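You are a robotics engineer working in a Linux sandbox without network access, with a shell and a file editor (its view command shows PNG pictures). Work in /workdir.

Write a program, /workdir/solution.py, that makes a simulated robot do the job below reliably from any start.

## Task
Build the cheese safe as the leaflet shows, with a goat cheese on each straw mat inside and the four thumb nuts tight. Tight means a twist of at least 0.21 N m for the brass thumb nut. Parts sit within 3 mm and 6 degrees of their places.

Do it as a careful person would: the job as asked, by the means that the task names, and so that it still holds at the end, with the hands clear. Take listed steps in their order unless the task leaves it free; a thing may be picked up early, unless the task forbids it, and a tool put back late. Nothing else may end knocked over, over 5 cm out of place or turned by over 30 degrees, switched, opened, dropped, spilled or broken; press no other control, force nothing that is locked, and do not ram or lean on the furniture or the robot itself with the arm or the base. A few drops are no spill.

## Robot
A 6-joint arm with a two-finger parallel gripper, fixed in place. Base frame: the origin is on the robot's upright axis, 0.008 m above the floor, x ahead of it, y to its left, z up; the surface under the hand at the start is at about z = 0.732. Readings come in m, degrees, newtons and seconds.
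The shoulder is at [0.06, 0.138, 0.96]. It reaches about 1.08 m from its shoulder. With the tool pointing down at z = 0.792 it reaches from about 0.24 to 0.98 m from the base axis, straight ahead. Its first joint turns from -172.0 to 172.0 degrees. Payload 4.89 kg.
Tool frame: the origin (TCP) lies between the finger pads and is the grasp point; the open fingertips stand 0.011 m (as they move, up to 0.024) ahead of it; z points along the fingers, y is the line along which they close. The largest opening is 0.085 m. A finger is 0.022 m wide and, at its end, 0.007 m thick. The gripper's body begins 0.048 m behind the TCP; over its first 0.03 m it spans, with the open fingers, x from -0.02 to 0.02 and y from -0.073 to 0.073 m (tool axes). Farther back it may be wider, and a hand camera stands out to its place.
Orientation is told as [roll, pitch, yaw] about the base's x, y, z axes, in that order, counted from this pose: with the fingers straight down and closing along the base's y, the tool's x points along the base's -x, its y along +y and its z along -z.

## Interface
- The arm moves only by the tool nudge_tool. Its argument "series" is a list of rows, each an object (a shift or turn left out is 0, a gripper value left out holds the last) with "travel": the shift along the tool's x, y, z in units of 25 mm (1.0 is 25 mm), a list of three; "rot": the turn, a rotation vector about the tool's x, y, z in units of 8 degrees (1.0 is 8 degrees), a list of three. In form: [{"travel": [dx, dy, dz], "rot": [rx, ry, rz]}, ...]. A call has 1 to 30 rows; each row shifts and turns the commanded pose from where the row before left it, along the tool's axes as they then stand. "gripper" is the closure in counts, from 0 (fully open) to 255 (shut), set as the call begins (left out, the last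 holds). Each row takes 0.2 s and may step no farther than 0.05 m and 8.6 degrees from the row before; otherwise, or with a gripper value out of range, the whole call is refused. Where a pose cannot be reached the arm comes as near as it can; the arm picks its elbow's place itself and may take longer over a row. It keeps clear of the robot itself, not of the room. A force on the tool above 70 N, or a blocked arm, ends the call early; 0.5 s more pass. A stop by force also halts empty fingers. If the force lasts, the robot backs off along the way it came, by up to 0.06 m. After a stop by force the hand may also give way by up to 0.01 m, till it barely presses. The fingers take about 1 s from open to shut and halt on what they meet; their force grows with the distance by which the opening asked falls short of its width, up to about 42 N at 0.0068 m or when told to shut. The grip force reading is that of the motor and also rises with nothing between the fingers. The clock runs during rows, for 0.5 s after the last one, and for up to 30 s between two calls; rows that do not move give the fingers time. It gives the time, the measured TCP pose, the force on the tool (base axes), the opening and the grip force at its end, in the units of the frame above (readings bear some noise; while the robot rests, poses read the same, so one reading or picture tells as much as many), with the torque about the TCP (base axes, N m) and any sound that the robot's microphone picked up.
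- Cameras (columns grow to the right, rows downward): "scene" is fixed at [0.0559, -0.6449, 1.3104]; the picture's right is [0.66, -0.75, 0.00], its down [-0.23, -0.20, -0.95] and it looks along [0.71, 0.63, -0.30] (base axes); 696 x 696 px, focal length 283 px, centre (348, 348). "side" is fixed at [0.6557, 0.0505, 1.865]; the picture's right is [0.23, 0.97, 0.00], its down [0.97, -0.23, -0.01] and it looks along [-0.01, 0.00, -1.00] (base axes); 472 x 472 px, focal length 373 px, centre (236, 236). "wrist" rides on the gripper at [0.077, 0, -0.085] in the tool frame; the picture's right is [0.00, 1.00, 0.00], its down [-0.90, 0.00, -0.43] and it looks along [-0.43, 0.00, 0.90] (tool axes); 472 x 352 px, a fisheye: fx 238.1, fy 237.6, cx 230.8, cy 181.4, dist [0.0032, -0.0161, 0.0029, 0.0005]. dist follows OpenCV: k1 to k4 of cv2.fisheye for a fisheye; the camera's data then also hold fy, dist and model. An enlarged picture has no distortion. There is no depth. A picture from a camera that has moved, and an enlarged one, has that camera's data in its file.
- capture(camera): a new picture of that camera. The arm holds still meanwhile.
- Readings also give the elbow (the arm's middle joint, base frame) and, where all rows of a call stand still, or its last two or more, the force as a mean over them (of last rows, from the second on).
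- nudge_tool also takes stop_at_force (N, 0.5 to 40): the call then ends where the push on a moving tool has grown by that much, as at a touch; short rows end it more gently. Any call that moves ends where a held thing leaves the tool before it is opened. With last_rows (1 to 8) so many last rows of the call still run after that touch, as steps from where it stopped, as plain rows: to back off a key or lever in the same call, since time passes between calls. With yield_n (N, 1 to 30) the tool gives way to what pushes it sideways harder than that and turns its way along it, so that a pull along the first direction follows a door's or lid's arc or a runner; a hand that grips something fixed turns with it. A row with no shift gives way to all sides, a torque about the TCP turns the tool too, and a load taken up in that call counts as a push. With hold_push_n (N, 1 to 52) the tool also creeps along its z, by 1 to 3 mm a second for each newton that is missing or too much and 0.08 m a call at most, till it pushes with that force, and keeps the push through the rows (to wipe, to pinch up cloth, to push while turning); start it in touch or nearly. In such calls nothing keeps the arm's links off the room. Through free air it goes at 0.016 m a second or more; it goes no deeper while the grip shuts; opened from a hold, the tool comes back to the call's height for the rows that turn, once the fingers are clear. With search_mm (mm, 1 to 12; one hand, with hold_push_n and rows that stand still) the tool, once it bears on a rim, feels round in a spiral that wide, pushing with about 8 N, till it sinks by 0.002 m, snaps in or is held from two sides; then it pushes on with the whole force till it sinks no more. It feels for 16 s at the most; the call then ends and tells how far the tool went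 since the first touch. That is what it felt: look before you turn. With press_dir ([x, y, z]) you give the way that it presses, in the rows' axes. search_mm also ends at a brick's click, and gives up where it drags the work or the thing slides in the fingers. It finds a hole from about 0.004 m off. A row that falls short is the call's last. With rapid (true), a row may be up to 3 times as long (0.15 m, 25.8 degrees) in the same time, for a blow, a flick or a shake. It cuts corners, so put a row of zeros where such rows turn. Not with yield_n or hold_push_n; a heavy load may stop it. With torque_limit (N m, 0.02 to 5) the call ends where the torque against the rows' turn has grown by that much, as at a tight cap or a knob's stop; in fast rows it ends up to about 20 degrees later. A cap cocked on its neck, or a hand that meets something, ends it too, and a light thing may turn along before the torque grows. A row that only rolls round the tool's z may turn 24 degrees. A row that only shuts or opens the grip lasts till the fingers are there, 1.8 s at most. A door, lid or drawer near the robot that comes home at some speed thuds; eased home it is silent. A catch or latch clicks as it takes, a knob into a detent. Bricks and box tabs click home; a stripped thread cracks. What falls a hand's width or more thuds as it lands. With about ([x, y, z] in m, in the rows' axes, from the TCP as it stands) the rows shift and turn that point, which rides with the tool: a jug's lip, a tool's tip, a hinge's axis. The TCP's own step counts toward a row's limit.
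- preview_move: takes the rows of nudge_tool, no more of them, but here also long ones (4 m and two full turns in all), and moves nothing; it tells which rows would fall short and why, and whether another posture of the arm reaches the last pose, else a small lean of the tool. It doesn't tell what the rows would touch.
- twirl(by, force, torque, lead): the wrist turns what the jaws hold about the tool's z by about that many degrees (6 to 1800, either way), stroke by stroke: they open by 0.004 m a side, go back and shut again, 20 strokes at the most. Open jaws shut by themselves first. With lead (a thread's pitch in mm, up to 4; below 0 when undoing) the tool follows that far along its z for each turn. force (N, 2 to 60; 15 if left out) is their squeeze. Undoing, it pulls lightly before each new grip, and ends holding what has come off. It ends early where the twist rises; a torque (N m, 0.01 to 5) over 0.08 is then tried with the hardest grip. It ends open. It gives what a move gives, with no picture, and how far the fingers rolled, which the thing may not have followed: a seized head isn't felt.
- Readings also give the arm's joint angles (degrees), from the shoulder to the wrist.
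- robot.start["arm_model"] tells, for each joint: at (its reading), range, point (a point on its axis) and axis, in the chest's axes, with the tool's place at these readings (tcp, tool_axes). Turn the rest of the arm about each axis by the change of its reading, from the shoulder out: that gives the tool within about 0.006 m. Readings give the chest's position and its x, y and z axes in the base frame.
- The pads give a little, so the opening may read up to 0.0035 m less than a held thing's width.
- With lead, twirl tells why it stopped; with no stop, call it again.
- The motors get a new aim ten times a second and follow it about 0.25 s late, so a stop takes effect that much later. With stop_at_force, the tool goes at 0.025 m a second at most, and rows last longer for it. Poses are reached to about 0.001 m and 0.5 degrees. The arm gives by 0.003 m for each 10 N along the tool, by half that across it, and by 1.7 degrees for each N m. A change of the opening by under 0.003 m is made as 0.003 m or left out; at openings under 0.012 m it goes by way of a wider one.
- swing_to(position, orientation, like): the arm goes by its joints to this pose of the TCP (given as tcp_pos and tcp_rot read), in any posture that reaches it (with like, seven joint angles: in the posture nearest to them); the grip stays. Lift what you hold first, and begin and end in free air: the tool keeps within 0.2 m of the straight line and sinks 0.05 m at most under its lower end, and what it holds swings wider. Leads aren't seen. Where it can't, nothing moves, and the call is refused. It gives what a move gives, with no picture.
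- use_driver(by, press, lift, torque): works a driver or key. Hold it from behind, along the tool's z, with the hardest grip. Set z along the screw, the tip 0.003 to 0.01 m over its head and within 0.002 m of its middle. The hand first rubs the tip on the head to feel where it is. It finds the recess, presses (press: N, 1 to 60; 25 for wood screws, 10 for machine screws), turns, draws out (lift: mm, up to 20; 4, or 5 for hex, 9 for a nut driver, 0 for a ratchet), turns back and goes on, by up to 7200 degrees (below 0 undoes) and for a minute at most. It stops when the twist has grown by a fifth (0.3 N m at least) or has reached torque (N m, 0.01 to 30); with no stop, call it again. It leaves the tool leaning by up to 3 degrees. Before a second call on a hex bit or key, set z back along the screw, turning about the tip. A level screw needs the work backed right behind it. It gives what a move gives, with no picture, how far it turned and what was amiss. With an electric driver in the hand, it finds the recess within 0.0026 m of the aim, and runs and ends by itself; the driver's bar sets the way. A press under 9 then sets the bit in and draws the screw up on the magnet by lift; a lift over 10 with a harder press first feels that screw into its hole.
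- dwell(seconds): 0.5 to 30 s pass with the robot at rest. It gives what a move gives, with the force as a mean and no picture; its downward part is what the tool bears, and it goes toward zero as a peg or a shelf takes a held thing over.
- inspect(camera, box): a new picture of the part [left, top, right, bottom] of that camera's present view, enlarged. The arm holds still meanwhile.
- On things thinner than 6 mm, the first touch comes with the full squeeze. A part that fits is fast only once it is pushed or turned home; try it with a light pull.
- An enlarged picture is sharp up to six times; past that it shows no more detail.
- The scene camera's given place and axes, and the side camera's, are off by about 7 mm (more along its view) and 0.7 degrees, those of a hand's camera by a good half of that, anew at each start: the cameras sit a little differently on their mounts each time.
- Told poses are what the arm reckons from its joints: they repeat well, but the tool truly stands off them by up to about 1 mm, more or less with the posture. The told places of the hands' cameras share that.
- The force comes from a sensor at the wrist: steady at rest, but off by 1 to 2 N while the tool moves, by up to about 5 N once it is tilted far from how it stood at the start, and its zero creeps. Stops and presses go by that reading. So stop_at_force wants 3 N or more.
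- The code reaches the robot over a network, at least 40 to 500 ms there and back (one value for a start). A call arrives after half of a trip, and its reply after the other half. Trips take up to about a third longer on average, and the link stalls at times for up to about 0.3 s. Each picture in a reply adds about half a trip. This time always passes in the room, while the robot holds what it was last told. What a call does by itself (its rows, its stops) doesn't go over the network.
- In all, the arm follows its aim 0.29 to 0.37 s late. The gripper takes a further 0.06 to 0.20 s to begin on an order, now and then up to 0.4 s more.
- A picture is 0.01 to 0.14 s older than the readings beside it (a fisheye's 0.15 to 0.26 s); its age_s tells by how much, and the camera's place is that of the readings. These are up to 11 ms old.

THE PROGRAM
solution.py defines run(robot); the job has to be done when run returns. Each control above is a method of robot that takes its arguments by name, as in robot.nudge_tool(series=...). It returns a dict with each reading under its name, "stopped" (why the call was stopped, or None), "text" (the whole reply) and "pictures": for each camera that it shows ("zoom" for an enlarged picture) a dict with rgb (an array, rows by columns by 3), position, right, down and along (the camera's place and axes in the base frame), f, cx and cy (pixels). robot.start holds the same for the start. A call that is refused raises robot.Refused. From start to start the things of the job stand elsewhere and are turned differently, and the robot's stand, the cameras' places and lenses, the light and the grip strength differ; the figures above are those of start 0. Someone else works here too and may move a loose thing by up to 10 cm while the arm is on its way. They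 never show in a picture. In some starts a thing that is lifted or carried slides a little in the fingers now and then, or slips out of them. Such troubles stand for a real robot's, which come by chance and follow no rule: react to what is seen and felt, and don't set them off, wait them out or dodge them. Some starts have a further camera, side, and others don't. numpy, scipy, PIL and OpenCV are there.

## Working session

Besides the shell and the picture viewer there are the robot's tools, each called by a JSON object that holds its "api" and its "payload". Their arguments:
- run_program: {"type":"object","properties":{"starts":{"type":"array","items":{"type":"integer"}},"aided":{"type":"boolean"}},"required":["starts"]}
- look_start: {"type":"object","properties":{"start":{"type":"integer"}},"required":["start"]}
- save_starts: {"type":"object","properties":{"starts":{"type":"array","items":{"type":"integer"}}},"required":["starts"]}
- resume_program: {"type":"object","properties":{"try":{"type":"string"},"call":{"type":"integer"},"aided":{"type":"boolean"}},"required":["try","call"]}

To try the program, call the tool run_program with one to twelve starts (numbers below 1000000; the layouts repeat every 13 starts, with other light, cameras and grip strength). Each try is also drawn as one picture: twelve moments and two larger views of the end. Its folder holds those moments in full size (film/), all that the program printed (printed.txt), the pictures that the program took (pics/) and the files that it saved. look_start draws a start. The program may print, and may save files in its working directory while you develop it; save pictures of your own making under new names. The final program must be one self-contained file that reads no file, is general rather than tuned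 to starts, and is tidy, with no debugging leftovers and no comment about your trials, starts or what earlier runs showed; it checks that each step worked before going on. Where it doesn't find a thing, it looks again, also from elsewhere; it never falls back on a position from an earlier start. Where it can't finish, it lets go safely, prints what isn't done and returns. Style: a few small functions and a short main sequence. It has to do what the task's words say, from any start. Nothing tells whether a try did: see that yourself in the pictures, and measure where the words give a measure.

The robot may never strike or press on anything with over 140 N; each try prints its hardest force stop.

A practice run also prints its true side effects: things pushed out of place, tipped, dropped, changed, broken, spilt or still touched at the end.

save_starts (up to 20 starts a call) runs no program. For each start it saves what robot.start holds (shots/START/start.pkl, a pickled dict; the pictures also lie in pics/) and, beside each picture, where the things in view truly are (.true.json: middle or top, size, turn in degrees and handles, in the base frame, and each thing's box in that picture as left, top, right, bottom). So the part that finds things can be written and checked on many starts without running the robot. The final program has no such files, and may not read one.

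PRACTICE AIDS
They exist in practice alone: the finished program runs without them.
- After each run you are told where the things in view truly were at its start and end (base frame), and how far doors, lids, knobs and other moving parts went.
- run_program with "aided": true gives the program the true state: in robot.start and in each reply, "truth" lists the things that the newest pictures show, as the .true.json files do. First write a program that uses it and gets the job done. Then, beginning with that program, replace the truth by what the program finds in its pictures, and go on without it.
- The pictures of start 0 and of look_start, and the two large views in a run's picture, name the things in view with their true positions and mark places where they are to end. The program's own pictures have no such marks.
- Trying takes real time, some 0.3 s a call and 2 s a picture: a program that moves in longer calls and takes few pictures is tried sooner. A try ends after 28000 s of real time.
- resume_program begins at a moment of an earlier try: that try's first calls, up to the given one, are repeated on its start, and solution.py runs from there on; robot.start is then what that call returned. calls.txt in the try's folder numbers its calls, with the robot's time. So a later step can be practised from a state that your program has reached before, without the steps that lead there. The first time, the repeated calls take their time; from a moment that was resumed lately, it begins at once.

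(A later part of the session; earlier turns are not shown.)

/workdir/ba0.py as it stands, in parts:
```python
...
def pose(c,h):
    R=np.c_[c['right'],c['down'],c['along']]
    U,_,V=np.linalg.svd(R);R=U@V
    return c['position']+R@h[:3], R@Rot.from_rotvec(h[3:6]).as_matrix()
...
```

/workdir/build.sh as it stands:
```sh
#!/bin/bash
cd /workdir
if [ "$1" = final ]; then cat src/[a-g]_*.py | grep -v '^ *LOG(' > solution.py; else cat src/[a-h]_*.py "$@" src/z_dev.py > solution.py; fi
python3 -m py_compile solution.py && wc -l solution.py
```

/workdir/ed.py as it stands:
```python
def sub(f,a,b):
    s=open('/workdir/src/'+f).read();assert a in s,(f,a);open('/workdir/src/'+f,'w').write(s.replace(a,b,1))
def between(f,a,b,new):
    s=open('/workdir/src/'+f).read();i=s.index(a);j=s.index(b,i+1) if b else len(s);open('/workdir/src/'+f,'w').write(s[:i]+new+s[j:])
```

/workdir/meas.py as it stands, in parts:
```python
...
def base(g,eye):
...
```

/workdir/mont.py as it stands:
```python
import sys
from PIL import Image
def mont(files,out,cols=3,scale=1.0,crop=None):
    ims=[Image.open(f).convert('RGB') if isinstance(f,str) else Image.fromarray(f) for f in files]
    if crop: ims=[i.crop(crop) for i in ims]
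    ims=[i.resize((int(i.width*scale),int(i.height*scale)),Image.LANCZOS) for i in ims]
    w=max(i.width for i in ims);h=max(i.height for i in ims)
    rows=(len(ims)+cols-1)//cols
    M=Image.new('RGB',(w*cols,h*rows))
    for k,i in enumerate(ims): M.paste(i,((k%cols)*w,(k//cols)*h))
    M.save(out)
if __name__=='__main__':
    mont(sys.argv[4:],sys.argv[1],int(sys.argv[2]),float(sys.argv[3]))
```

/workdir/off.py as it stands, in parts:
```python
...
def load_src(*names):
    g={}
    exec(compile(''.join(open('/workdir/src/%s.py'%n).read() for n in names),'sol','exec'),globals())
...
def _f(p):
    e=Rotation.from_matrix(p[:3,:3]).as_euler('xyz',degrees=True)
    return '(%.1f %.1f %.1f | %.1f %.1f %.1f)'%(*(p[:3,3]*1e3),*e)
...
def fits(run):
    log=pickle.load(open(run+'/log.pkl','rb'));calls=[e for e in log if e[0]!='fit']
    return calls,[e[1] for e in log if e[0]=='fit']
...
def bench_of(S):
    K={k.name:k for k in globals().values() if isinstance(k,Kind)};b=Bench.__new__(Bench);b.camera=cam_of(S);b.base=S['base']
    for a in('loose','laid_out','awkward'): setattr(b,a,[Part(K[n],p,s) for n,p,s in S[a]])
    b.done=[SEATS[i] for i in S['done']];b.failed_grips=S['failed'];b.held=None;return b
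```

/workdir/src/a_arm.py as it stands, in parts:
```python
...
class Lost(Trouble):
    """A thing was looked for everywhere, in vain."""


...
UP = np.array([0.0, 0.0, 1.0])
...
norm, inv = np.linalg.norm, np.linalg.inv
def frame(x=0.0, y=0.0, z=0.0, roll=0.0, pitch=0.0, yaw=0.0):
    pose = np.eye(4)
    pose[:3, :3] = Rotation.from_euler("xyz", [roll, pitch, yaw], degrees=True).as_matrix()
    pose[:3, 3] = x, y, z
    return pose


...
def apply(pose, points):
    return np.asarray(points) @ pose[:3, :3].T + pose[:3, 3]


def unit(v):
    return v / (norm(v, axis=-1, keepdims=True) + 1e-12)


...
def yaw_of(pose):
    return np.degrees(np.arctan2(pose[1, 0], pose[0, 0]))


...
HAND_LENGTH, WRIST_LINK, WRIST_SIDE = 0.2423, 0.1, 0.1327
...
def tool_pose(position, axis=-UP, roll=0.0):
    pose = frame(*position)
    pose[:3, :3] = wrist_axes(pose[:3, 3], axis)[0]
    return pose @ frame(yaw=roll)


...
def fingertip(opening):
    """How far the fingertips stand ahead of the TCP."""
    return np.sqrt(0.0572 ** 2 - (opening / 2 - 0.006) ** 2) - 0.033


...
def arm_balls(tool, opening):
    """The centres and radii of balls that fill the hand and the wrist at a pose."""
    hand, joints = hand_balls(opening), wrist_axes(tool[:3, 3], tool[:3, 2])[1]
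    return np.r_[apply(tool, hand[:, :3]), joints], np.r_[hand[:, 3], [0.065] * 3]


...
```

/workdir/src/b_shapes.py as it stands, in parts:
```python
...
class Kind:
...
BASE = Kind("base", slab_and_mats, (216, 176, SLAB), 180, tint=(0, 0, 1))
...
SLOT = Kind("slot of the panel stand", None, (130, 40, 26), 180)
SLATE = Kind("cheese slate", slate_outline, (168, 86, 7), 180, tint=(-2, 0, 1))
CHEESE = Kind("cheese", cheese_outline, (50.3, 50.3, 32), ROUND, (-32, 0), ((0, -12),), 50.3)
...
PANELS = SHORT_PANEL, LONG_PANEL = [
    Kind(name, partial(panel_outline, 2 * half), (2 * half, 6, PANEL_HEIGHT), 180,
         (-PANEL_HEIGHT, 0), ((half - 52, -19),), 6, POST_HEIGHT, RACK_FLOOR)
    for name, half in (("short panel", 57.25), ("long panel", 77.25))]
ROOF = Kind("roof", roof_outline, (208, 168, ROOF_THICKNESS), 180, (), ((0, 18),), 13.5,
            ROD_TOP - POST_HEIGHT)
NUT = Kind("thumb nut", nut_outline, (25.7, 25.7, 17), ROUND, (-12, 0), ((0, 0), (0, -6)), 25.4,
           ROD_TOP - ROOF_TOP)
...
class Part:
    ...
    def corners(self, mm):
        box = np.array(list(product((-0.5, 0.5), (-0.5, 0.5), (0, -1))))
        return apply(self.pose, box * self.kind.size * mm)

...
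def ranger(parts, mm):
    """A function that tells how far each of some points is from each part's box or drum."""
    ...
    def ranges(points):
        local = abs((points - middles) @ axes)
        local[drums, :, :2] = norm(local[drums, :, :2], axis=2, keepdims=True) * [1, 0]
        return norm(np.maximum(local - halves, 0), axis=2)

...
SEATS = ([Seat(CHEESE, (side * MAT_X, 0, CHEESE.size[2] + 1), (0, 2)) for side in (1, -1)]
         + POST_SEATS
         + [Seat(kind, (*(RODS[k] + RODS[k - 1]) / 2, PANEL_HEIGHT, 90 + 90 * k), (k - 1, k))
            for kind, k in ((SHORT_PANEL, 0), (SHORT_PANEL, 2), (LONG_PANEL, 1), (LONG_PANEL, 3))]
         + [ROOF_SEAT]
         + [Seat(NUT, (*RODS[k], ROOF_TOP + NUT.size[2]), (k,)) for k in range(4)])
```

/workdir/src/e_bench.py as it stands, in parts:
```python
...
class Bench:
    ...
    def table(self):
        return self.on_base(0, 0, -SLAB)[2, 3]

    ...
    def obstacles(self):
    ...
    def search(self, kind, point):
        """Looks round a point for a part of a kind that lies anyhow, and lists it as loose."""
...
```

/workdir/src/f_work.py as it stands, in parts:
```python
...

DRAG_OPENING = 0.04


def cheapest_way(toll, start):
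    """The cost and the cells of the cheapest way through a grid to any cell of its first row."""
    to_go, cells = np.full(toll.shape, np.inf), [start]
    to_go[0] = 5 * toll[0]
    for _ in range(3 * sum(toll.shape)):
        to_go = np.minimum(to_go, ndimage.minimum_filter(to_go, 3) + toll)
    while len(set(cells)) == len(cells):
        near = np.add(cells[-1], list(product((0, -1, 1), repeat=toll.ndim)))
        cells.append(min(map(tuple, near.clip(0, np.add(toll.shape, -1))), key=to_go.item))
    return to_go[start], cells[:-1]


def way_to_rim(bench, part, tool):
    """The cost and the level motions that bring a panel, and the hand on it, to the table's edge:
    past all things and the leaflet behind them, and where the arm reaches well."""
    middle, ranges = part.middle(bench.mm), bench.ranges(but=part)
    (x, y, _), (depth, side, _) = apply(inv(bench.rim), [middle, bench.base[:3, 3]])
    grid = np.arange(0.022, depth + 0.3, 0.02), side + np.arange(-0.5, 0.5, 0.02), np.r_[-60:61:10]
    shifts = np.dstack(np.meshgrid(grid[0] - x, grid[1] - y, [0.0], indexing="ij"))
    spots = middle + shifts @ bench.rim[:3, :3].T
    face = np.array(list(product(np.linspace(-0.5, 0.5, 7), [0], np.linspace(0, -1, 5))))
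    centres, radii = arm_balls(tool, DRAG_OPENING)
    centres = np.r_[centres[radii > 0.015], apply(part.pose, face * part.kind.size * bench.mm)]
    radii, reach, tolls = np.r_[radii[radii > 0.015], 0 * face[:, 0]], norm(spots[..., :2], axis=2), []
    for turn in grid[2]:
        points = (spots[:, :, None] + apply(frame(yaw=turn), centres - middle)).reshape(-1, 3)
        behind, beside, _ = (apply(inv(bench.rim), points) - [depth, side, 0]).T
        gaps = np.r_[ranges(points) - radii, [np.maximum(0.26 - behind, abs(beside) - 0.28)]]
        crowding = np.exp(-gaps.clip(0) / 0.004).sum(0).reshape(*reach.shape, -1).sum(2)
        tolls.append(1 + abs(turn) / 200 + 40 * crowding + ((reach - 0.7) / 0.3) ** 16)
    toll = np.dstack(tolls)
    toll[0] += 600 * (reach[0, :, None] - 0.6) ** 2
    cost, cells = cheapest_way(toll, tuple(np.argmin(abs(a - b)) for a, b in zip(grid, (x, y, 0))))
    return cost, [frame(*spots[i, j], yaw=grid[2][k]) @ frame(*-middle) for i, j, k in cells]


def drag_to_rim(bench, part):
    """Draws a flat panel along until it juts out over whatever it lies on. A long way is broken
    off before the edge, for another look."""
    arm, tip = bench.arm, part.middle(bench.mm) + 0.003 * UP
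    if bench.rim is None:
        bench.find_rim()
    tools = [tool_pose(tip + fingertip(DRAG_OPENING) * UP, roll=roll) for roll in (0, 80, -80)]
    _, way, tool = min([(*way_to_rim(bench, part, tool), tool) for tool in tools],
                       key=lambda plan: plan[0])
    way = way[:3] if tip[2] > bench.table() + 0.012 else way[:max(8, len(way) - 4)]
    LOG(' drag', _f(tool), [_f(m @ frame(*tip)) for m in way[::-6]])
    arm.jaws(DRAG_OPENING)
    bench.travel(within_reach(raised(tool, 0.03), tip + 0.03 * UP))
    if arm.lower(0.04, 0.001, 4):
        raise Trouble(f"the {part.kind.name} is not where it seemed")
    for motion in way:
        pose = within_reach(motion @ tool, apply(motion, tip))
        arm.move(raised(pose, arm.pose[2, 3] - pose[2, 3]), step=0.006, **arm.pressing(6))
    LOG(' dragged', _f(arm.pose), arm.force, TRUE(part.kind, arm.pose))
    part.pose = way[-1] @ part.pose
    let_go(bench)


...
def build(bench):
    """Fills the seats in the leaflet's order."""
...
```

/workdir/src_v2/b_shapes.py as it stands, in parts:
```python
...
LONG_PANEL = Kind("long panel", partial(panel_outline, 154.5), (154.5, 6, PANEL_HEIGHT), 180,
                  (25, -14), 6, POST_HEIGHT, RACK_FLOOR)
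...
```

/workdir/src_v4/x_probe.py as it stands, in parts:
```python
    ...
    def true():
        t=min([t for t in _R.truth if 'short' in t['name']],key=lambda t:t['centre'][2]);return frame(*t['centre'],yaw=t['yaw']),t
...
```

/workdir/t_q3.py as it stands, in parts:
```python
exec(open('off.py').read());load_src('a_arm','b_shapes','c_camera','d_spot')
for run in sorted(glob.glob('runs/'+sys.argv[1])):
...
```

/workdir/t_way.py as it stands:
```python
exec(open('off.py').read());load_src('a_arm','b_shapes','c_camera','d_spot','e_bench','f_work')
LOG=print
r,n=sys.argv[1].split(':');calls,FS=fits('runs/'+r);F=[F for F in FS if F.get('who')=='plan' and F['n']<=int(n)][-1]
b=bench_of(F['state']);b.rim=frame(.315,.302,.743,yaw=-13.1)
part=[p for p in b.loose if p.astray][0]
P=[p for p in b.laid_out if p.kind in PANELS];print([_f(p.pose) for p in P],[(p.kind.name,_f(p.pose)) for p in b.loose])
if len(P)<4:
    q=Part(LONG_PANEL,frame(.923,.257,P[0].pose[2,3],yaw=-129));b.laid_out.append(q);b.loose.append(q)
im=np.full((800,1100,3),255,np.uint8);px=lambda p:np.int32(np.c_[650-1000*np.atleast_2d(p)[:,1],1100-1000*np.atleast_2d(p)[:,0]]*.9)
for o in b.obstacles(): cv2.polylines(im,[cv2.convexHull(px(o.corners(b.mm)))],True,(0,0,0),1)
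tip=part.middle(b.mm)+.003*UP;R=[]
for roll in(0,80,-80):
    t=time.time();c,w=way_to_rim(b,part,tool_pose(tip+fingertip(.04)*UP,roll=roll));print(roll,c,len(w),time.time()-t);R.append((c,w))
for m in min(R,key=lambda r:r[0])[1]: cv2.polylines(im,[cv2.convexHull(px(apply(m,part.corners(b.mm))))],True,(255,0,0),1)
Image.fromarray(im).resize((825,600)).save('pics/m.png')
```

View /workdir/pics/m.png

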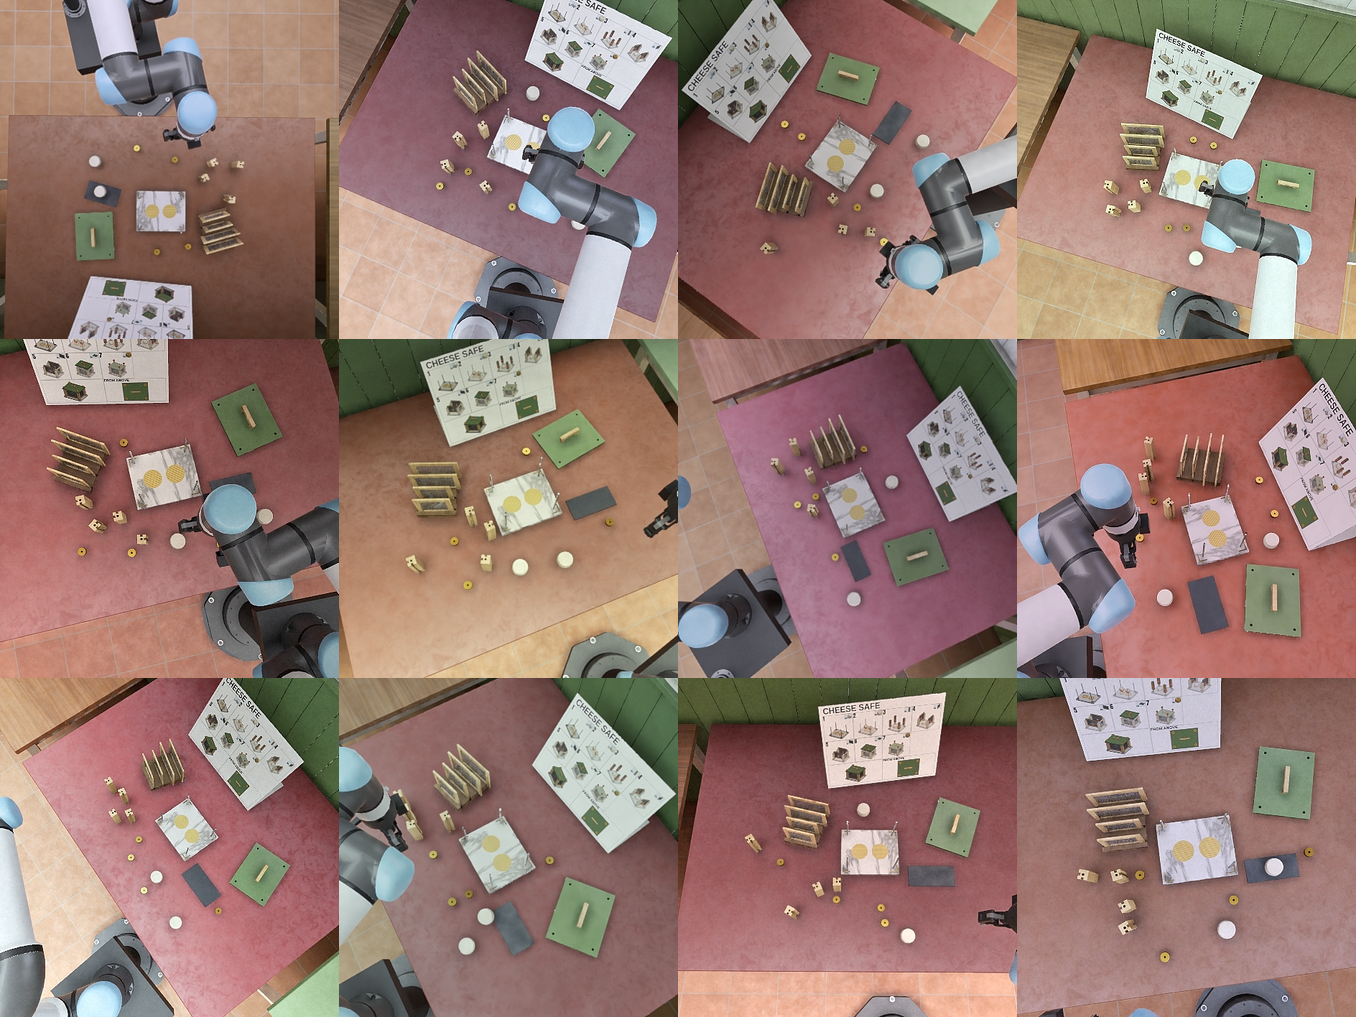

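```bash
cd /workdir && python3 - <<'E'
from ed import *
sub('f_work.py',"ranges(points) - radii, [np.max","ranges(points) - np.tile(radii, reach.size), [np.max")
E
python3 t_way.py 035_start1:16 | tail -3
```

```text
0 4120.487402823759 31 1.513899326324463
80 3972.194053730765 31 1.4031922817230225
-80 4222.830310607382 31 1.3722610473632812
```

View /workdir/pics/m.png

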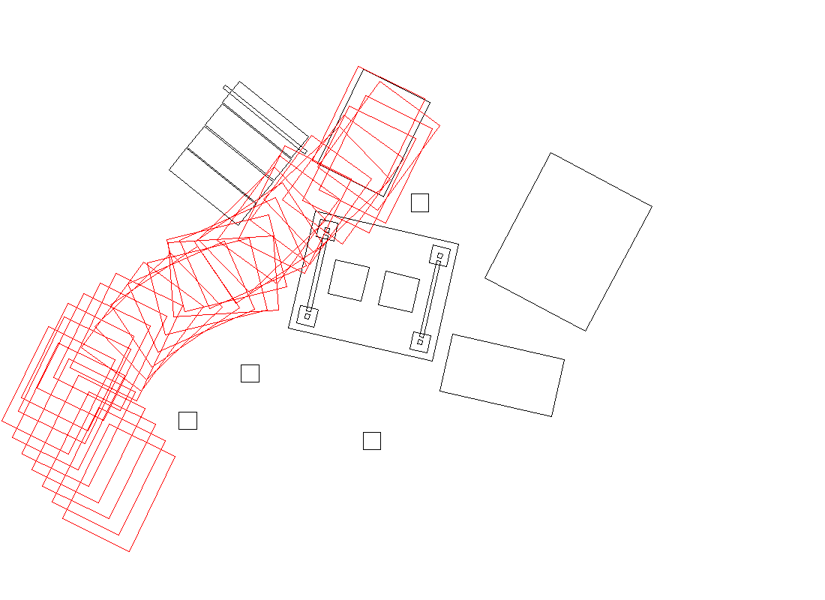

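```bash
cd /workdir && python3 - <<'E'
from ed import *
between('f_work.py','def way_to_rim','def drag_to_rim','''def crowding(bench, part, points, radii):
    """How much a group of balls crowds other things, at each of its places. The base hardly
    gives way, and the leaflet stands somewhere behind it."""
    things = [thing for thing in bench.obstacles() if thing is not part]
    behind = frame(*bench.base[:3, 3], yaw=yaw_of(bench.rim)) @ frame(x=0.36, z=0.25)
    things.append(Part(LEAFLET, behind))
    weights = [{BASE: 1000, NUT: 10, ROOF: 20}.get(thing.kind, 40) for thing in things]
    ranges = ranger(things, bench.mm)(points.reshape(-1, 3)).reshape(-1, *points.shape[:-1])
    return np.tensordot(weights, np.exp((radii - ranges).clip(max=0) / 0.004).sum(-1), 1)


def way_to_rim(bench, part, tool):
    """The cost and the level motions that bring a panel, and the hand on it, to the table's edge."""
    middle = part.middle(bench.mm)
    (x, y, _), (depth, side, _) = apply(inv(bench.rim), [middle, bench.base[:3, 3]])
    grid = np.r_[0.022:depth + 0.3:0.02], side + np.r_[-0.5:0.5:0.02], np.r_[-60:61:10]
    spots = np.dstack(np.meshgrid(*grid[:2], middle[2] - bench.table(), indexing="ij"))
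    spots = apply(bench.rim, spots)
    face = np.mgrid[-0.5:0.5:9j, :1, -1:0:7j].reshape(3, -1).T * part.kind.size * bench.mm
    centres, radii = arm_balls(tool, DRAG_OPENING)
    centres = np.r_[centres[radii > 0.015], apply(part.pose, face)] - middle
    radii, reach = np.r_[radii[radii > 0.015], 0 * face[:, 0]], norm(spots[..., :2], axis=2)
    toll = np.dstack([1 + abs(turn) / 200 + ((reach - 0.7) / 0.3) ** 16 + crowding(
        bench, part, spots[:, :, None] + apply(frame(yaw=turn), centres), radii) for turn in grid[2]])
    toll[0] += 600 * (reach[0, :, None] - 0.6) ** 2
    cost, cells = cheapest_way(toll, tuple(np.argmin(abs(a - b)) for a, b in zip(grid, (x, y, 0))))
    return cost, [frame(*spots[i, j], yaw=grid[2][k]) @ frame(*-middle) for i, j, k in cells]


''')
sub('b_shapes.py','''SLATE = Kind(''','''LEAFLET = Kind("room for the leaflet", None, (200, 560, 300), 180)
SLATE = Kind(''')
E
python3 t_way.py 035_start1:16 | tail -3
cat > src/x_one.py <<'E'
def _after(b):
    P=[p for p in b.laid_out if p.kind in PANELS]
    if len(P)<4:
        q=Part(LONG_PANEL,frame(.922,.256,P[0].pose[2,3],yaw=-129));b.laid_out.append(q);b.loose.append(q)
    SEATS[len(b.done)+1:]=[];build(b)
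E
./build.sh src/x_state.py src/x_one.py
```

```text
0 12070.02519081321 32 2.4496006965637207
80 12162.213618214257 33 2.195852279663086
-80 11833.381162619116 68 2.2663841247558594
1759 solution.py
```

{"api": "resume_program", "payload": {"try": "026_start1", "call": 456, "aided": true}}

```text
start 1: the program ran to its end; ended at 1268 s after 168 calls; force stops 0; side effects: none; picture: runs/036_start1/film.png
truly, at the start (base frame, m): grooved post middle [0.496, 0.201, 0.798], turned -133.0 degrees; grooved post middle [0.701, 0.247, 0.798], turned -44.0 degrees; grooved post middle [0.649, 0.325, 0.798], turned 151.0 degrees; grooved post middle [0.547, 0.348, 0.798], turned 116.0 degrees; short mesh panel middle [0.824, 0.337, 0.806], turned -129.0 degrees; short mesh panel middle [0.857, 0.31, 0.806], turned -129.0 degrees; long mesh panel middle [0.89, 0.284, 0.806], turned -129.0 degrees; long mesh panel middle [0.923, 0.257, 0.806], turned -129.0 degrees; round goat cheese middle [0.89, 0.094, 0.759], turned 94.0 degrees; round goat cheese middle [0.433, -0.142, 0.759], turned -67.0 degrees; cheese safe roof middle [0.742, -0.191, 0.763], turned 152.0 degrees; brass thumb nut middle [0.478, 0.373, 0.751], turned 109.0 degrees; brass thumb nut middle [0.548, 0.281, 0.751], turned -64.0 degrees; brass thumb nut middle [0.801, 0.029, 0.751], turned -78.0 degrees; brass thumb nut middle [0.448, 0.1, 0.751], turned 158.0 degrees; cheese slate middle [0.545, -0.093, 0.746], turned -103.0 degrees
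truly, at the end (base frame, m): grooved post middle [0.631, 0.196, 0.817], turned -103.0 degrees; grooved post middle [0.759, 0.166, 0.817], turned 171.0 degrees; grooved post middle [0.721, -0.002, 0.817], turned 77.0 degrees; grooved post middle [0.593, 0.028, 0.817], turned -12.0 degrees; short mesh panel middle [0.695, 0.18, 0.816], turned 166.0 degrees; short mesh panel middle [0.657, 0.013, 0.816], turned 166.0 degrees; long mesh panel middle [0.612, 0.111, 0.816], turned 77.0 degrees; long mesh panel middle [0.691, 0.523, 0.806], turned 142.0 degrees; round goat cheese middle [0.667, 0.059, 0.777], turned 178.0 degrees; round goat cheese middle [0.685, 0.134, 0.777], turned -49.0 degrees; cheese safe roof middle [0.742, -0.191, 0.763], turned 152.0 degrees; brass thumb nut middle [0.478, 0.373, 0.751], turned 109.0 degrees; brass thumb nut middle [0.548, 0.281, 0.751], turned -64.0 degrees; brass thumb nut middle [0.801, 0.029, 0.751], turned -78.0 degrees; brass thumb nut middle [0.448, 0.1, 0.751], turned 158.0 degrees; cheese safe base middle [0.676, 0.097, 0.817], turned -103.0 degrees
Trying again: the long panel cannot be gripped as it lies.
Trying again: the long panel cannot be gripped as it lies.
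done 9
```

```bash
cd /workdir && python3 rec.py '036_start1' 0 170 -v | grep -v -E 'sight|track|grooves' | cut -c1-200 | head -50; grep ' drag ' runs/036_start1/dev.txt | sed 's/ | -\?0.00 -\?0.00//g' | cut -c1-600; cp pics/m.png pics/w.png; python3 - <<'E'
import glob,sys
from mont import mont
F=sorted(glob.glob('runs/036_start1/film/*'))[:12]
from PIL import Image
print(Image.open(F[0]).size)
import numpy as np
ims=[np.array(Image.open(f).convert('RGB').resize((696,696)).crop((20,270,560,640))) for f in F[:11]]+[np.array(Image.open('pics/w.png').resize((509,370)))]
mont(ims,'pics/m.png',3,0.8)
E
```

```text
== 036_start1
0 resumed [0.9447, 0.0943, 0.9719] [0.9447, 0.0943, 0.9718]
0 fill long panel 8
18 examine long panel (927 146 745|90 -0.2 154) 0.87 TRUE [904, 97, 746] yaw 154.0 tilt 90
22 rim (315 302 743|-0.0 0.0 -13.1) 0.8333333333333334
22 drag (903 96 771|-180 0.0 98) ['(473 533 748|0.0 0.0 0.0)', '(586 487 748|0.0 0.0 0.0)', '(675 343 748|0.0 0.0 -50)', '(783 277 748|0.0 0.0 -20)', '(877 152 748|0.0 0.0 -
26 [nudge_tool] STOP ['stopped in row 5: force']
54 dragged (473 533 770|180 0.1 97) [2.9 1.2 4.4] TRUE [540, 479, 746] yaw 141.0 tilt 90
56 TROUBLE the long panel cannot be gripped as it lies (472 533 809|-0.5 0.1 -83)
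58 fill long panel 8
74 examine long panel (495 583 760|86 -0.6 155) 0.27 TRUE [539, 479, 746] yaw 141.0 tilt 90
82 fallen long panel ['0.75', '0.75', '0.75', '0.75', '0.75'] ['(504 436 747|89 -0.7 -39)']
82 candidate (504 435 745|90 -0.9 -39) 0.91
90 examine long panel (504 435 745|90 -0.4 -39) 0.90 TRUE [539, 479, 746] yaw 141.0 tilt 90
98 examine long panel (504 435 745|90 -0.2 -39) 0.88 TRUE [539, 479, 746] yaw 141.0 tilt 90
98 drag (539 478 770|-180 0.0 134) ['(401 489 748|0.0 0.0 0.0)', '(527 501 748|0.0 0.0 0.0)']
102 [nudge_tool] STOP ['stopped in row 4: force']
110 dragged (402 489 771|180 0.0 133) [2.9 1. 6.7] TRUE [404, 492, 746] yaw 141.0 tilt 90
112 TROUBLE the long panel cannot be gripped as it lies (401 489 808|-0.2 0.0 -47)
114 fill long panel 8
130 examine long panel (437 534 745|-90 -0.1 -39) 0.86 TRUE [403, 492, 746] yaw 141.0 tilt 90
130 plan 263 (324 486 753|-125 -0.1 -39) (58 0.0 4.1|180 0.0 180) 21 (496 200 853|0.0 0.0 -73)
136 down True (0.1 -0.1 -0.1|-0.1 -0.1 -0.3) [1.4 1. 1.7]
137 shut 0.0173 0.0214 25.7 [1.3 0.1 7. ]
138 levered 0.0065 [2.1 1.4 3.1] TRUE [411, 499, 775] yaw 142.0 tilt 56
143 in hand (2.8 0.2 8.0|-0.1 2.5 -0.3) 0.75
145 in hand (-2.2 0.1 2.2|-0.1 1.2 -0.1) 0.75
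148 put (-2.7 0.3 -9.9|0.2 0.6 -0.1) F[0.8 0.6 3.2] TRUE [496, 199, 799] yaw -74.0 tilt 1
148 plan 2 (488 226 837|180 -0.6 107) (-25 0.0 -6.0|-180 0.0 -180) 6 False
151 shut 0.006 0.0061 24.3 [0.7 0. 0.8]
155 in hand (-2.7 -0.4 -10.9|-0.2 -0.3 -0.6) 0.87
157 in hand (0.0 -0.1 -0.1|-0.0 -0.0 0.1) 0.91
160 line (-0.3 0.4 116|-0.2 -0.3 0.1) F[ 0.4 -0.6 0.3] TRUE [611, 112, 931] yaw 77.0 tilt 0
162 probe 1 (-0.3 0.3 101|-0.2 -0.3 0.1) F[ 0.5 -0.4 0.4] TRUE [611, 112, 917] yaw 77.0 tilt 0
164 [nudge_tool] STOP ['stopped in row 24: force']
164 lower (-0.3 -0.3 1.2|-0.2 -0.3 0.1) F[ 0.3 -0.5 1.5] TRUE [612, 111, 816] yaw 77.0 tilt 0
22/925  drag (903.03 96.31 770.77 | -180.00 0.00 97.52) ['(473.25 533.41 748.31 0.00)', '(585.62 486.79 748.31 0.00)', '(675.37 342.76 748.31 -50.00)', '(783.21 276.66 748.31 -20.00)', '(877.48 152.11 748.31 -30.00)']
98/1095  drag (538.62 478.11 770.47 | -180.00 0.00 133.66) ['(401.31 488.87 748.01 0.00)', '(527.25 500.69 748.01 0.00)']
(640, 400)
```

View /workdir/pics/m.png

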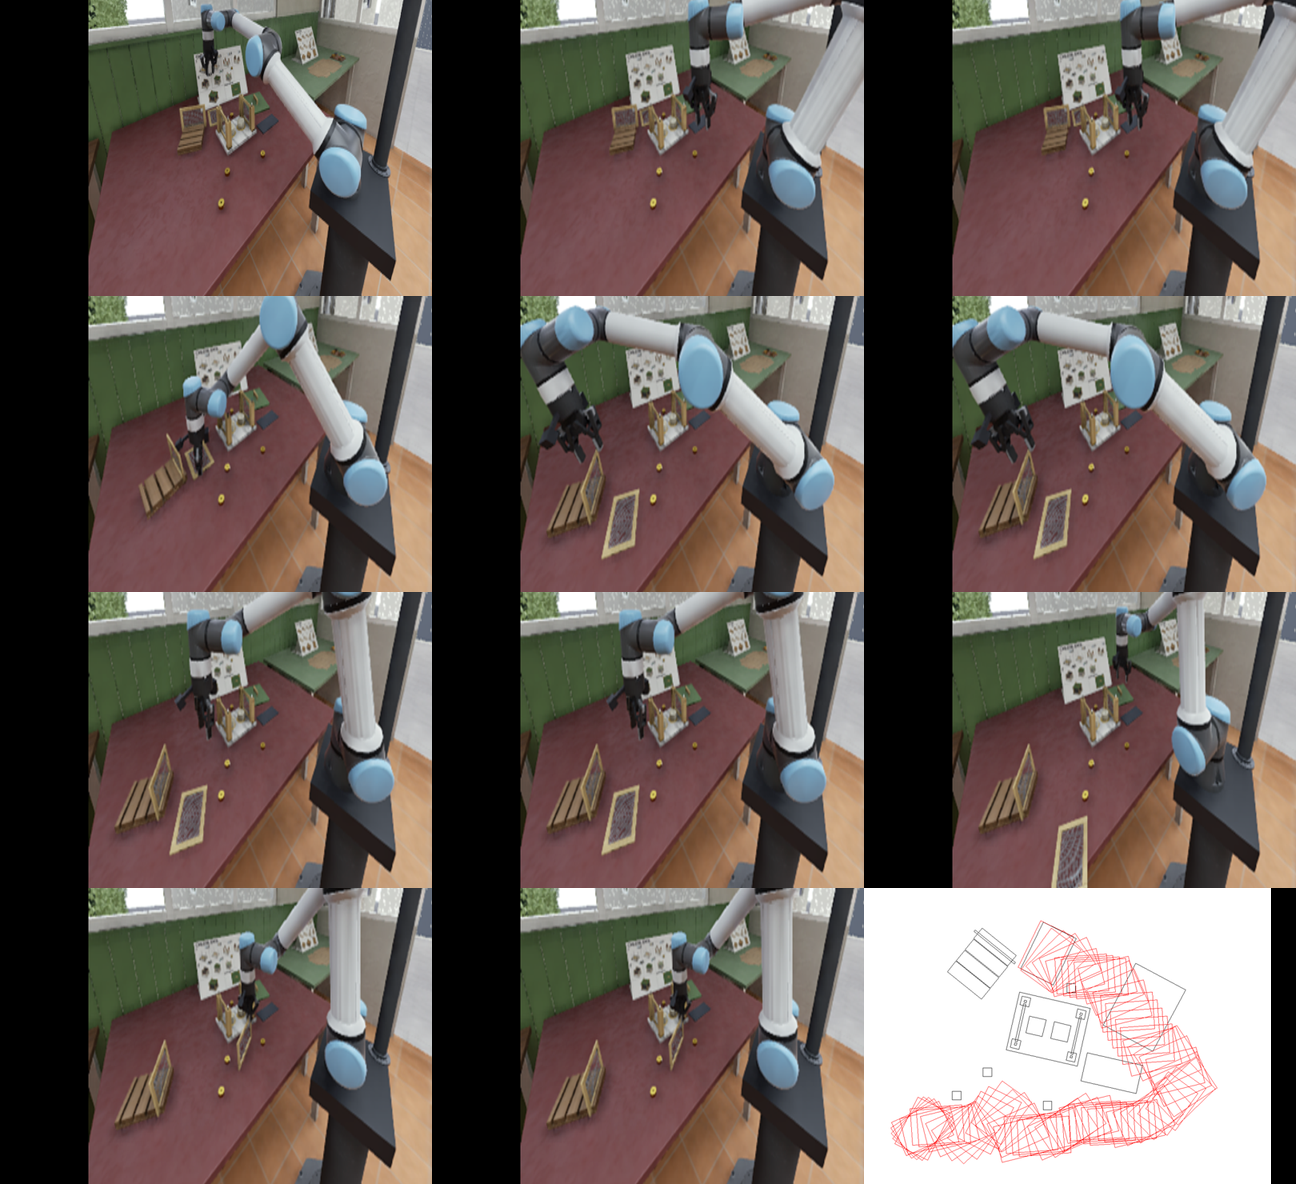

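```bash
cd /workdir && python3 - <<'E'
import json,glob,numpy as np
for s in range(13):
    T={}
    for f in glob.glob('shots/%d/pics/*.true.json'%s):
        for t in json.load(open(f))['things']: T.setdefault(t['name'],[]).append(t)
    if 'cheese safe base' not in T: print(s,'no base');continue
    b=T['cheese safe base'][0];a=np.radians(b['yaw']+90);R=np.array([[np.cos(a),np.sin(a)],[-np.sin(a),np.cos(a)]])
    out=[]
    for n in('leaflet','panel stand','cheese safe roof','cheese slate'):
        if n in T:
            t=min(T[n],key=lambda t:np.hypot(*np.subtract(t['centre'],b['centre'])[:2]));out.append('%s %s %d'%(n[-5:],np.round(R@np.subtract(t['centre'],b['centre'])[:2]*1e3).astype(int),(t['yaw']-b['yaw']+90)%180-90))
    print(s,np.round(b['centre'][:2],2),b['yaw'],out)
print(T['leaflet'][0],T['panel stand'][0],T['brass thumb nut'][0])
E
```

```text
0 [ 0.79 -0.02] -103.0 [' roof [ 106 -275] -87']
1 no base
2 no base
3 no base
4 no base
5 no base
6 no base
7 no base
8 no base
9 [0.61 0.25] -91.0 [' roof [ 132 -311] -51']
10 no base
11 no base
12 no baseTraceback (most recent call last):
  File "<stdin>", line 13, in <module>
KeyError: 'leaflet'
```

```bash
cd /workdir && python3 - <<'E'
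import json,glob,numpy as np,pickle,re
D={}
for f in sorted(glob.glob('runs/*/log.pkl')):
    s=int(re.search(r'start(\d+)',f)[1])%13
    try: log=pickle.load(open(f,'rb'))
    except Exception: continue
    for e in log:
        for t in (e[2].get('truth') or []):
            D.setdefault(s,{}).setdefault(t['name'],t);last=t if 'nut' in t['name'] else globals().get('last')
            if '018_start4' in f and 'nut' in t['name']: N=t
for s,T in sorted(D.items()):
    if 'cheese safe base' not in T: print(s,'no base');continue
    b=T['cheese safe base'];a=np.radians(b['yaw']+90);R=np.array([[np.cos(a),np.sin(a)],[-np.sin(a),np.cos(a)]])
    print(s,np.round(b['centre'][:2],2),b['yaw'],['%s %s %d'%(n[-5:],np.round(R@np.subtract(T[n]['centre'],b['centre'])[:2]*1e3).astype(int),(T[n]['yaw']-b['yaw']+90)%180-90) for n in('leaflet','panel stand','cheese safe roof','cheese slate') if n in T])
print([T['leaflet'] for T in D.values() if 'leaflet' in T][0],N)
E
```

```text
Traceback (most recent call last):
  File "<stdin>", line 8, in <module>
AttributeError: 'list' object has no attribute 'get'
```

```bash
cd /workdir && cat > t_lay.py <<'E'
import json,glob,numpy as np,pickle,re
D={}
for f in sorted(glob.glob('runs/*/log.pkl')):
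    s=int(re.search(r'start(\d+)',f)[1])%13
    try:
      for e in pickle.load(open(f,'rb')):
        for t in (e[2].get('truth') or []):
            D.setdefault(s,{}).setdefault(t['name'],t)
            if '018_start4' in f and 'nut' in t['name']: N=t
    except Exception: continue
for s,T in sorted(D.items()):
    if 'cheese safe base' not in T: print(s,'no base');continue
    b=T['cheese safe base'];a=np.radians(b['yaw']+90);R=np.array([[np.cos(a),np.sin(a)],[-np.sin(a),np.cos(a)]])
    print(s,np.round(b['centre'][:2],2),b['yaw'],['%s %s %d'%(n[-5:],np.round(R@np.subtract(T[n]['centre'],b['centre'])[:2]*1e3).astype(int),(T[n]['yaw']-b['yaw']+90)%180-90) for n in('leaflet','panel stand','cheese safe roof','cheese slate') if n in T])
print([T['leaflet'] for T in D.values() if 'leaflet' in T][0],N)
E
python3 t_lay.py
```

```text
0 [ 0.79 -0.02] -103.0 ['aflet [387 -90] -5', 'stand [ 69 230] 16', ' roof [ 106 -275] -87', 'slate [ -71 -244] -16']
1 [0.68 0.1 ] -103.0 ['aflet [401 -92] -8', 'stand [148 239] -26', ' roof [ 129 -266] 75', 'slate [ -85 -215] 0']
2 [0.58 0.39] -83.0 ['aflet [412 -62] 2', 'stand [ 80 221] 19', ' roof [ 149 -271] -74', 'slate [ -87 -215] 0']
3 [0.61 0.29] -85.0 ['aflet [358  73] -11', 'stand [ 68 226] 13', ' roof [  87 -367] 4', 'slate [ -83 -216] 0']
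4 [0.64 0.32] -88.0 ['stand [105 258] -33', ' roof [ 132 -320] -79', 'slate [ -85 -215] 0']
5 [ 0.77 -0.  ] -103.0 ['aflet [393 -46] 1', 'stand [127 257] -20', ' roof [ 169 -248] 11', 'slate [ -87 -215] 0']
6 [0.68 0.06] -104.0 ['aflet [437 -20] -2', 'stand [ 20 262] -1', ' roof [ 141 -296] 83', 'slate [ -86 -215] 0']
7 [0.55 0.4 ] -82.0 ['aflet [353  68] 1', 'stand [ 25 231] -25', ' roof [  99 -251] -21', 'slate [ -87 -214] 0']
8 [0.64 0.27] -95.0 ['aflet [350 128] 0', 'stand [ 65 262] -14', ' roof [ 130 -316] -71', 'slate [ -85 -215] 0']
9 [0.61 0.25] -91.0 ['aflet [398  39] 7', 'stand [ 18 284] 15', ' roof [ 132 -311] -51', 'slate [ -76 -234] -1']
10 [0.74 0.27] -81.0 ['aflet [383 -39] 8', 'stand [ 96 229] -13', ' roof [ 102 -310] 69', 'slate [ -86 -215] 0']
11 [0.74 0.09] -94.0 ['aflet [414  88] -2', 'stand [110 208] -1', ' roof [ 170 -297] 75', 'slate [ -86 -215] 0']
12 [0.69 0.24] -83.0 ['aflet [335  83] 8', 'stand [ 49 243] 22', ' roof [  76 -326] 9', 'slate [ -87 -214] 0']
{'name': 'leaflet', 'centre': [1.046, -0.083, 0.876], 'size': [0.42, 0.193, 0.265], 'yaw': -111.0, 'tilt': 0, 'foot_top_z': [0.743, 1.008]} {'name': 'brass thumb nut', 'centre': [0.566, 0.405, 0.881], 'size': [0.026, 0.026, 0.017], 'yaw': -34.0, 'tilt': 0, 'foot_top_z': [0.873, 0.89]}
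```

```bash
cd /workdir && sed -i 's/\bLost\b/DeadEnd/g' src/[a-h]_*.py && python3 - <<'E'
from ed import *
sub('a_arm.py','"""A thing was looked for everywhere, in vain."""','"""Trying again would not help."""')
sub('f_work.py','{BASE: 1000, NUT: 10, ROOF: 20}.get(thing.kind, 40)','{NUT: 10, LEAFLET: 20, ROOF: 200}.get(thing.kind, 1000)')
sub('f_work.py','''at each of its places. The base hardly
    gives way, and the leaflet stands somewhere behind it."""''','''at each of its places. Loose nuts may be
    pushed aside. The leaflet stands somewhere behind the base."""''')
sub('f_work.py','frame(x=0.36, z=0.25)','frame(x=0.37, z=0.25)')
sub('f_work.py','''    _, way, tool = min([(*way_to_rim(bench, part, tool), tool) for tool in tools],
                       key=lambda plan: plan[0])
''','''    cost, way, tool = min([(*way_to_rim(bench, part, tool), tool) for tool in tools],
                          key=lambda plan: plan[0])
    if cost > 40000:
        raise DeadEnd(f"the {part.kind.name} lies flat and is hemmed in")
''')
sub('f_work.py','return to_go[start], cells[:-1]','return to_go[cells[:3][-1]], cells[:-1]')
sub('f_work.py','''"""The cost and the cells of the cheapest way through a grid to any cell of its first row."""''','''"""The cheapest way through a grid to its first row: its cost past the outset, and its cells."""''')
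E
cat > t_way.py <<'E'
exec(open('off.py').read());load_src('a_arm','b_shapes','c_camera','d_spot','e_bench','f_work')
from mont import mont
LOG=print;rng=np.random.default_rng(int(sys.argv[1]));ims=[]
for run in sorted(glob.glob('runs/034_*')):
    calls,FS=fits(run);F=[F for F in FS if F.get('who')=='plan' and F['seat']==8][0]
    b=bench_of(F['state']);b.rim=frame(*b.base[:2,3],b.table(),yaw=yaw_of(b.base)%180-90)@frame(-.4)
    part=min([p for p in b.loose if p.kind is LONG_PANEL],key=lambda p:p.pose[0,3]);c=(part.pose[:2,3]*.7+b.base[:2,3]*.3)
    while True:
        part.pose=frame(*(c+rng.normal(0,.07,2)),b.table()+.003,yaw=rng.uniform(0,180))@frame(roll=90)@frame(z=.0545*b.mm)
        face=apply(part.pose,np.mgrid[-0.5:0.5:9j, :1, -1:0:7j].reshape(3, -1).T * part.kind.size * b.mm)
        if b.ranges(but=part)(face).min()>0.001: break
    im=np.full((1000,1200,3),255,np.uint8);px=lambda p:np.int32(np.c_[600-1000*(np.atleast_2d(p)[:,1]-b.base[1,3]),450-1000*(np.atleast_2d(p)[:,0]-b.base[0,3])])
    tip=part.middle(b.mm)+.003*UP
    R=[way_to_rim(b,part,tool_pose(tip+fingertip(.04)*UP,roll=roll)) for roll in(0,80,-80)];c,w=min(R,key=lambda r:r[0])
    for m in w: cv2.polylines(im,[cv2.convexHull(px(apply(m,part.corners(b.mm))))],True,(255,120,120),2)
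    for o in b.obstacles(): cv2.polylines(im,[cv2.convexHull(px(o.corners(b.mm)))],True,(0,0,255*(o is part)),4)
    cv2.putText(im,'%s %.0f r%.2f'%(run[-3:],c,max(norm(apply(m,tip)[:2]) for m in w)),(10,60),0,2,(0,0,0),4);ims.append(im)
mont(ims,'pics/m.png',4,.27)
E
python3 t_way.py 1
```

```text
(no output)
```

View /workdir/pics/m.png

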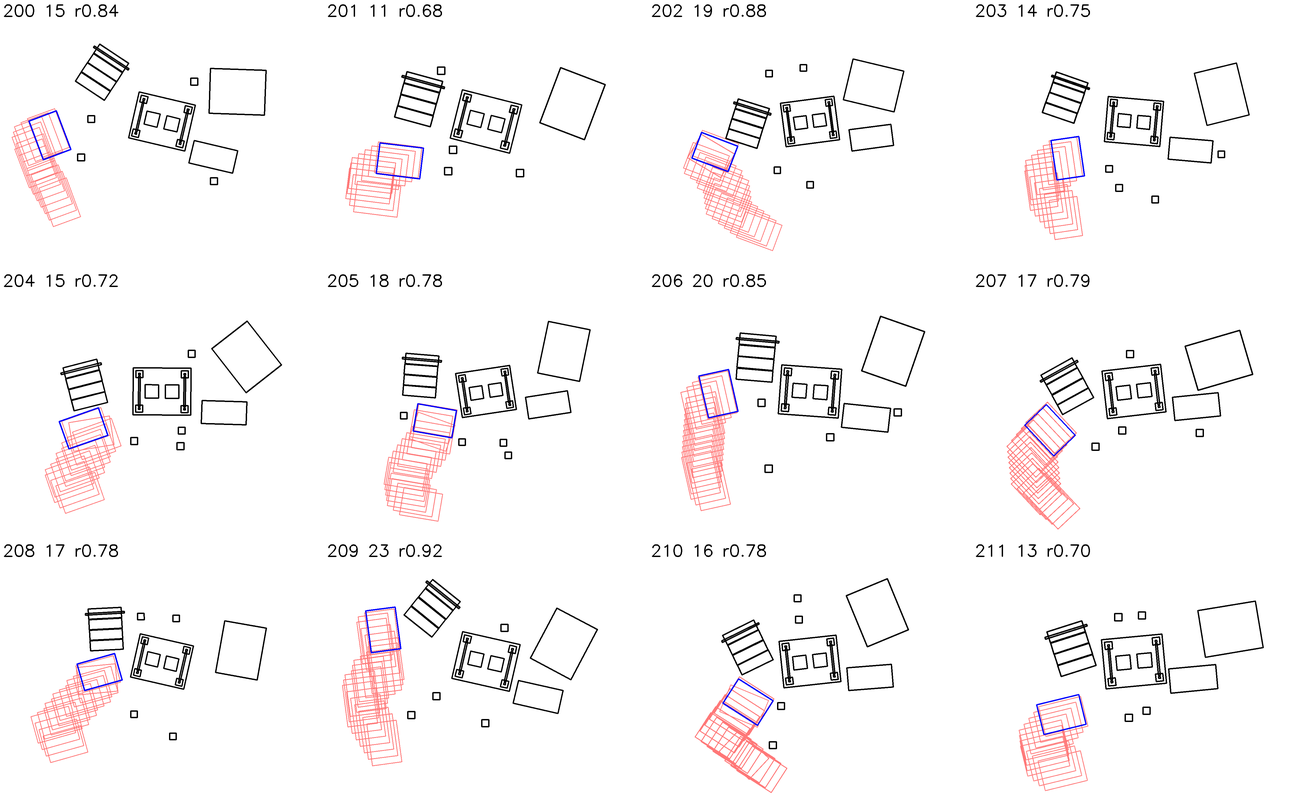

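```bash
cd /workdir && cat > /tmp/t.py <<'E'
exec(open('off.py').read());load_src('a_arm','b_shapes','c_camera','d_spot','e_bench','f_work')
calls,FS=fits('runs/034_start200');F=[F for F in FS if F.get('who')=='plan' and F['seat']==8][0]
b=bench_of(F['state']);print([(p.kind.name,_f(p.pose)) for p in b.loose if p.kind in PANELS]);R=b.ranges();O=b.obstacles()
for x in np.r_[1.15:.6:-.03]:
    print(''.join((lambda r:O[r.argmin()].kind.name[0] if r.min()<.001 else '.')(R(np.array([[x,y,b.table()+.003]]))) for y in np.r_[.5:-.4:-.015]))
E
python3 /tmp/t.py
```

```text
[('long panel', '(1002.3 183.7 857.5 | -0.1 0.0 56.6)'), ('long panel', '(967.2 206.6 857.9 | -0.0 0.0 56.7)')]
.............................................................
.............................................................
.............................................................
.............................................................
..................sss........................................
................ssssssss.....................................
...............ssssssssss....................................
..............ssssssssss......................rrrrrrrrrrrrrr.
.............ssssssssss..................tt...rrrrrrrrrrrrrr.
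................sssss.........................rrrrrrrrrrrrrr.
...................s........bbbbbbbb..........rrrrrrrrrrrrrr.
............................bbbbbbbbbbbbbb....rrrrrrrrrrrrrr.
...........................bbbbbbbbbbbbbbb...................
...........................bbbbbbbbbbbbbb....................
..........................bbbbbbbbbbbbbbb....................
............................bbbbbbbbbbbb.....................
....................................bbbb..cccccccc...........
.............tt..........................cccccccccccc........
..........................................cccccccccc.........
```

```bash
cd /workdir && cat > /tmp/t.py <<'E'
exec(open('off.py').read());load_src('a_arm','b_shapes','c_camera','d_spot','e_bench','f_work')
calls,FS=fits('runs/034_start200');F=[F for F in FS if F.get('who')=='plan' and F['seat']==8][0]
b=bench_of(F['state']);part=min([p for p in b.loose if p.kind is LONG_PANEL],key=lambda p:p.pose[0,3])
part.pose=frame(1.0,0.0,b.table()+.003,yaw=80)@frame(roll=90)@frame(z=54.5*b.mm)
face=apply(part.pose,np.mgrid[-0.5:0.5:9j, :1, -1:0:7j].reshape(3, -1).T * part.kind.size * b.mm)
r=b.ranges(but=part)(face);O=[o for o in b.obstacles() if o is not part]
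print(face.min(0),face.max(0),r.min(),O[r.min(1).argmin()].kind.name,face[r.min(0).argmin()])
E
python3 /tmp/t.py; sed -i 's/frame(z=.0545\*b.mm)/frame(z=54.5*b.mm)/; s/c+rng.normal(0,.07,2)/c+[.13,0]+rng.normal(0,.05,2)/' t_way.py; python3 t_way.py 2
```

```text
[ 0.9336123  -0.0846494   0.74540219] [1.0663877  0.0846494  0.74540219] 0.033841373160956124 long panel [0.96016155 0.0846494  0.74540219]
```

View /workdir/pics/m.png

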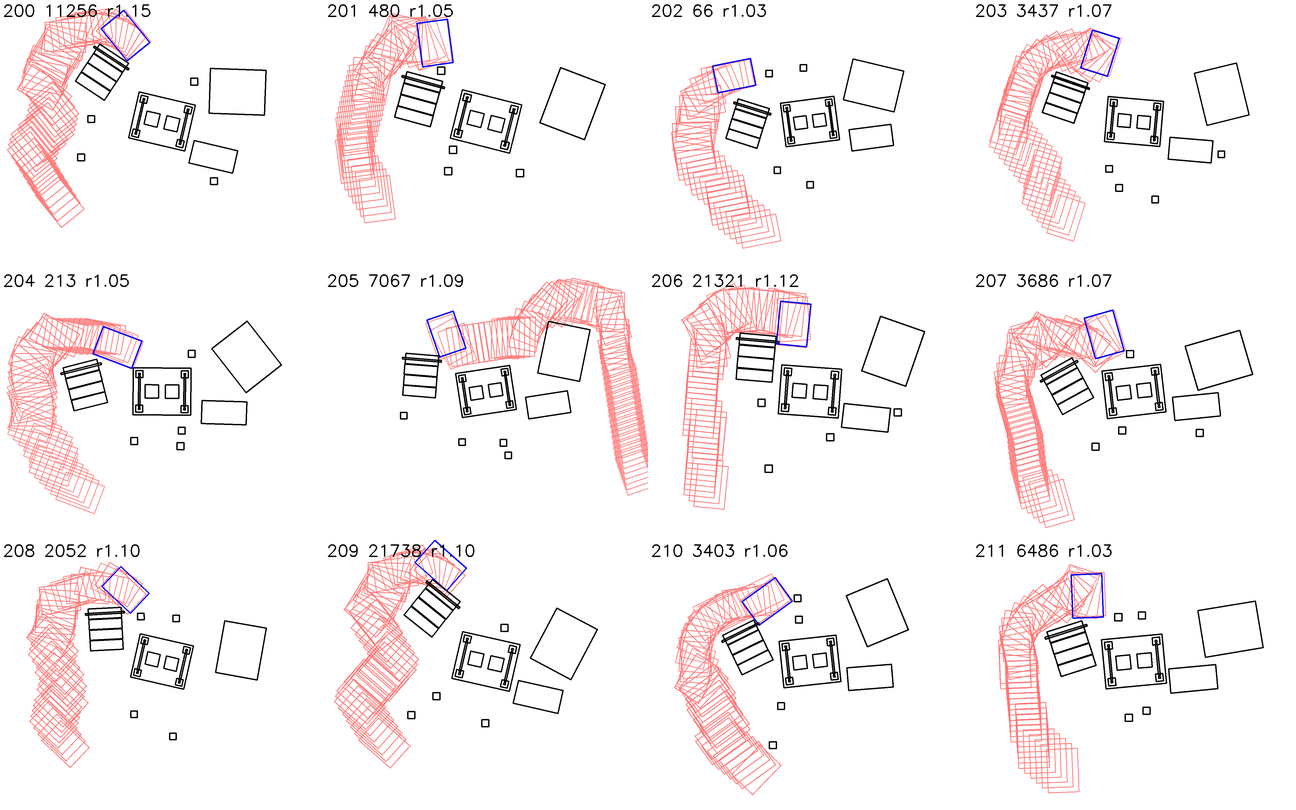

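```bash
cd /workdir && python3 - <<'E'
from ed import *
between('f_work.py','    toll = np.dstack([1 + abs(turn)','    toll[0] +=','''    lean = unit(spots * [1, 1, 0]) * (reach[..., None] - UPRIGHT_REACH).clip(0) / HAND_LENGTH
    places = spots[:, :, None] - lean[:, :, None] * centres[:, 2:]
    toll = np.dstack([crowding(bench, part, places + apply(frame(yaw=turn), centres), radii)
                      + 1 + abs(turn) / 200 + ((reach - 0.7) / 0.3) ** 16 for turn in grid[2]])
''')
sub('f_work.py','DRAG_OPENING = 0.04\n','DRAG_OPENING = 0.04\nUPRIGHT_REACH = 0.98    # beyond this, the hand has to lean\n')
E
./build.sh src/x_state.py src/x_one.py
```

```text
1764 solution.py
```

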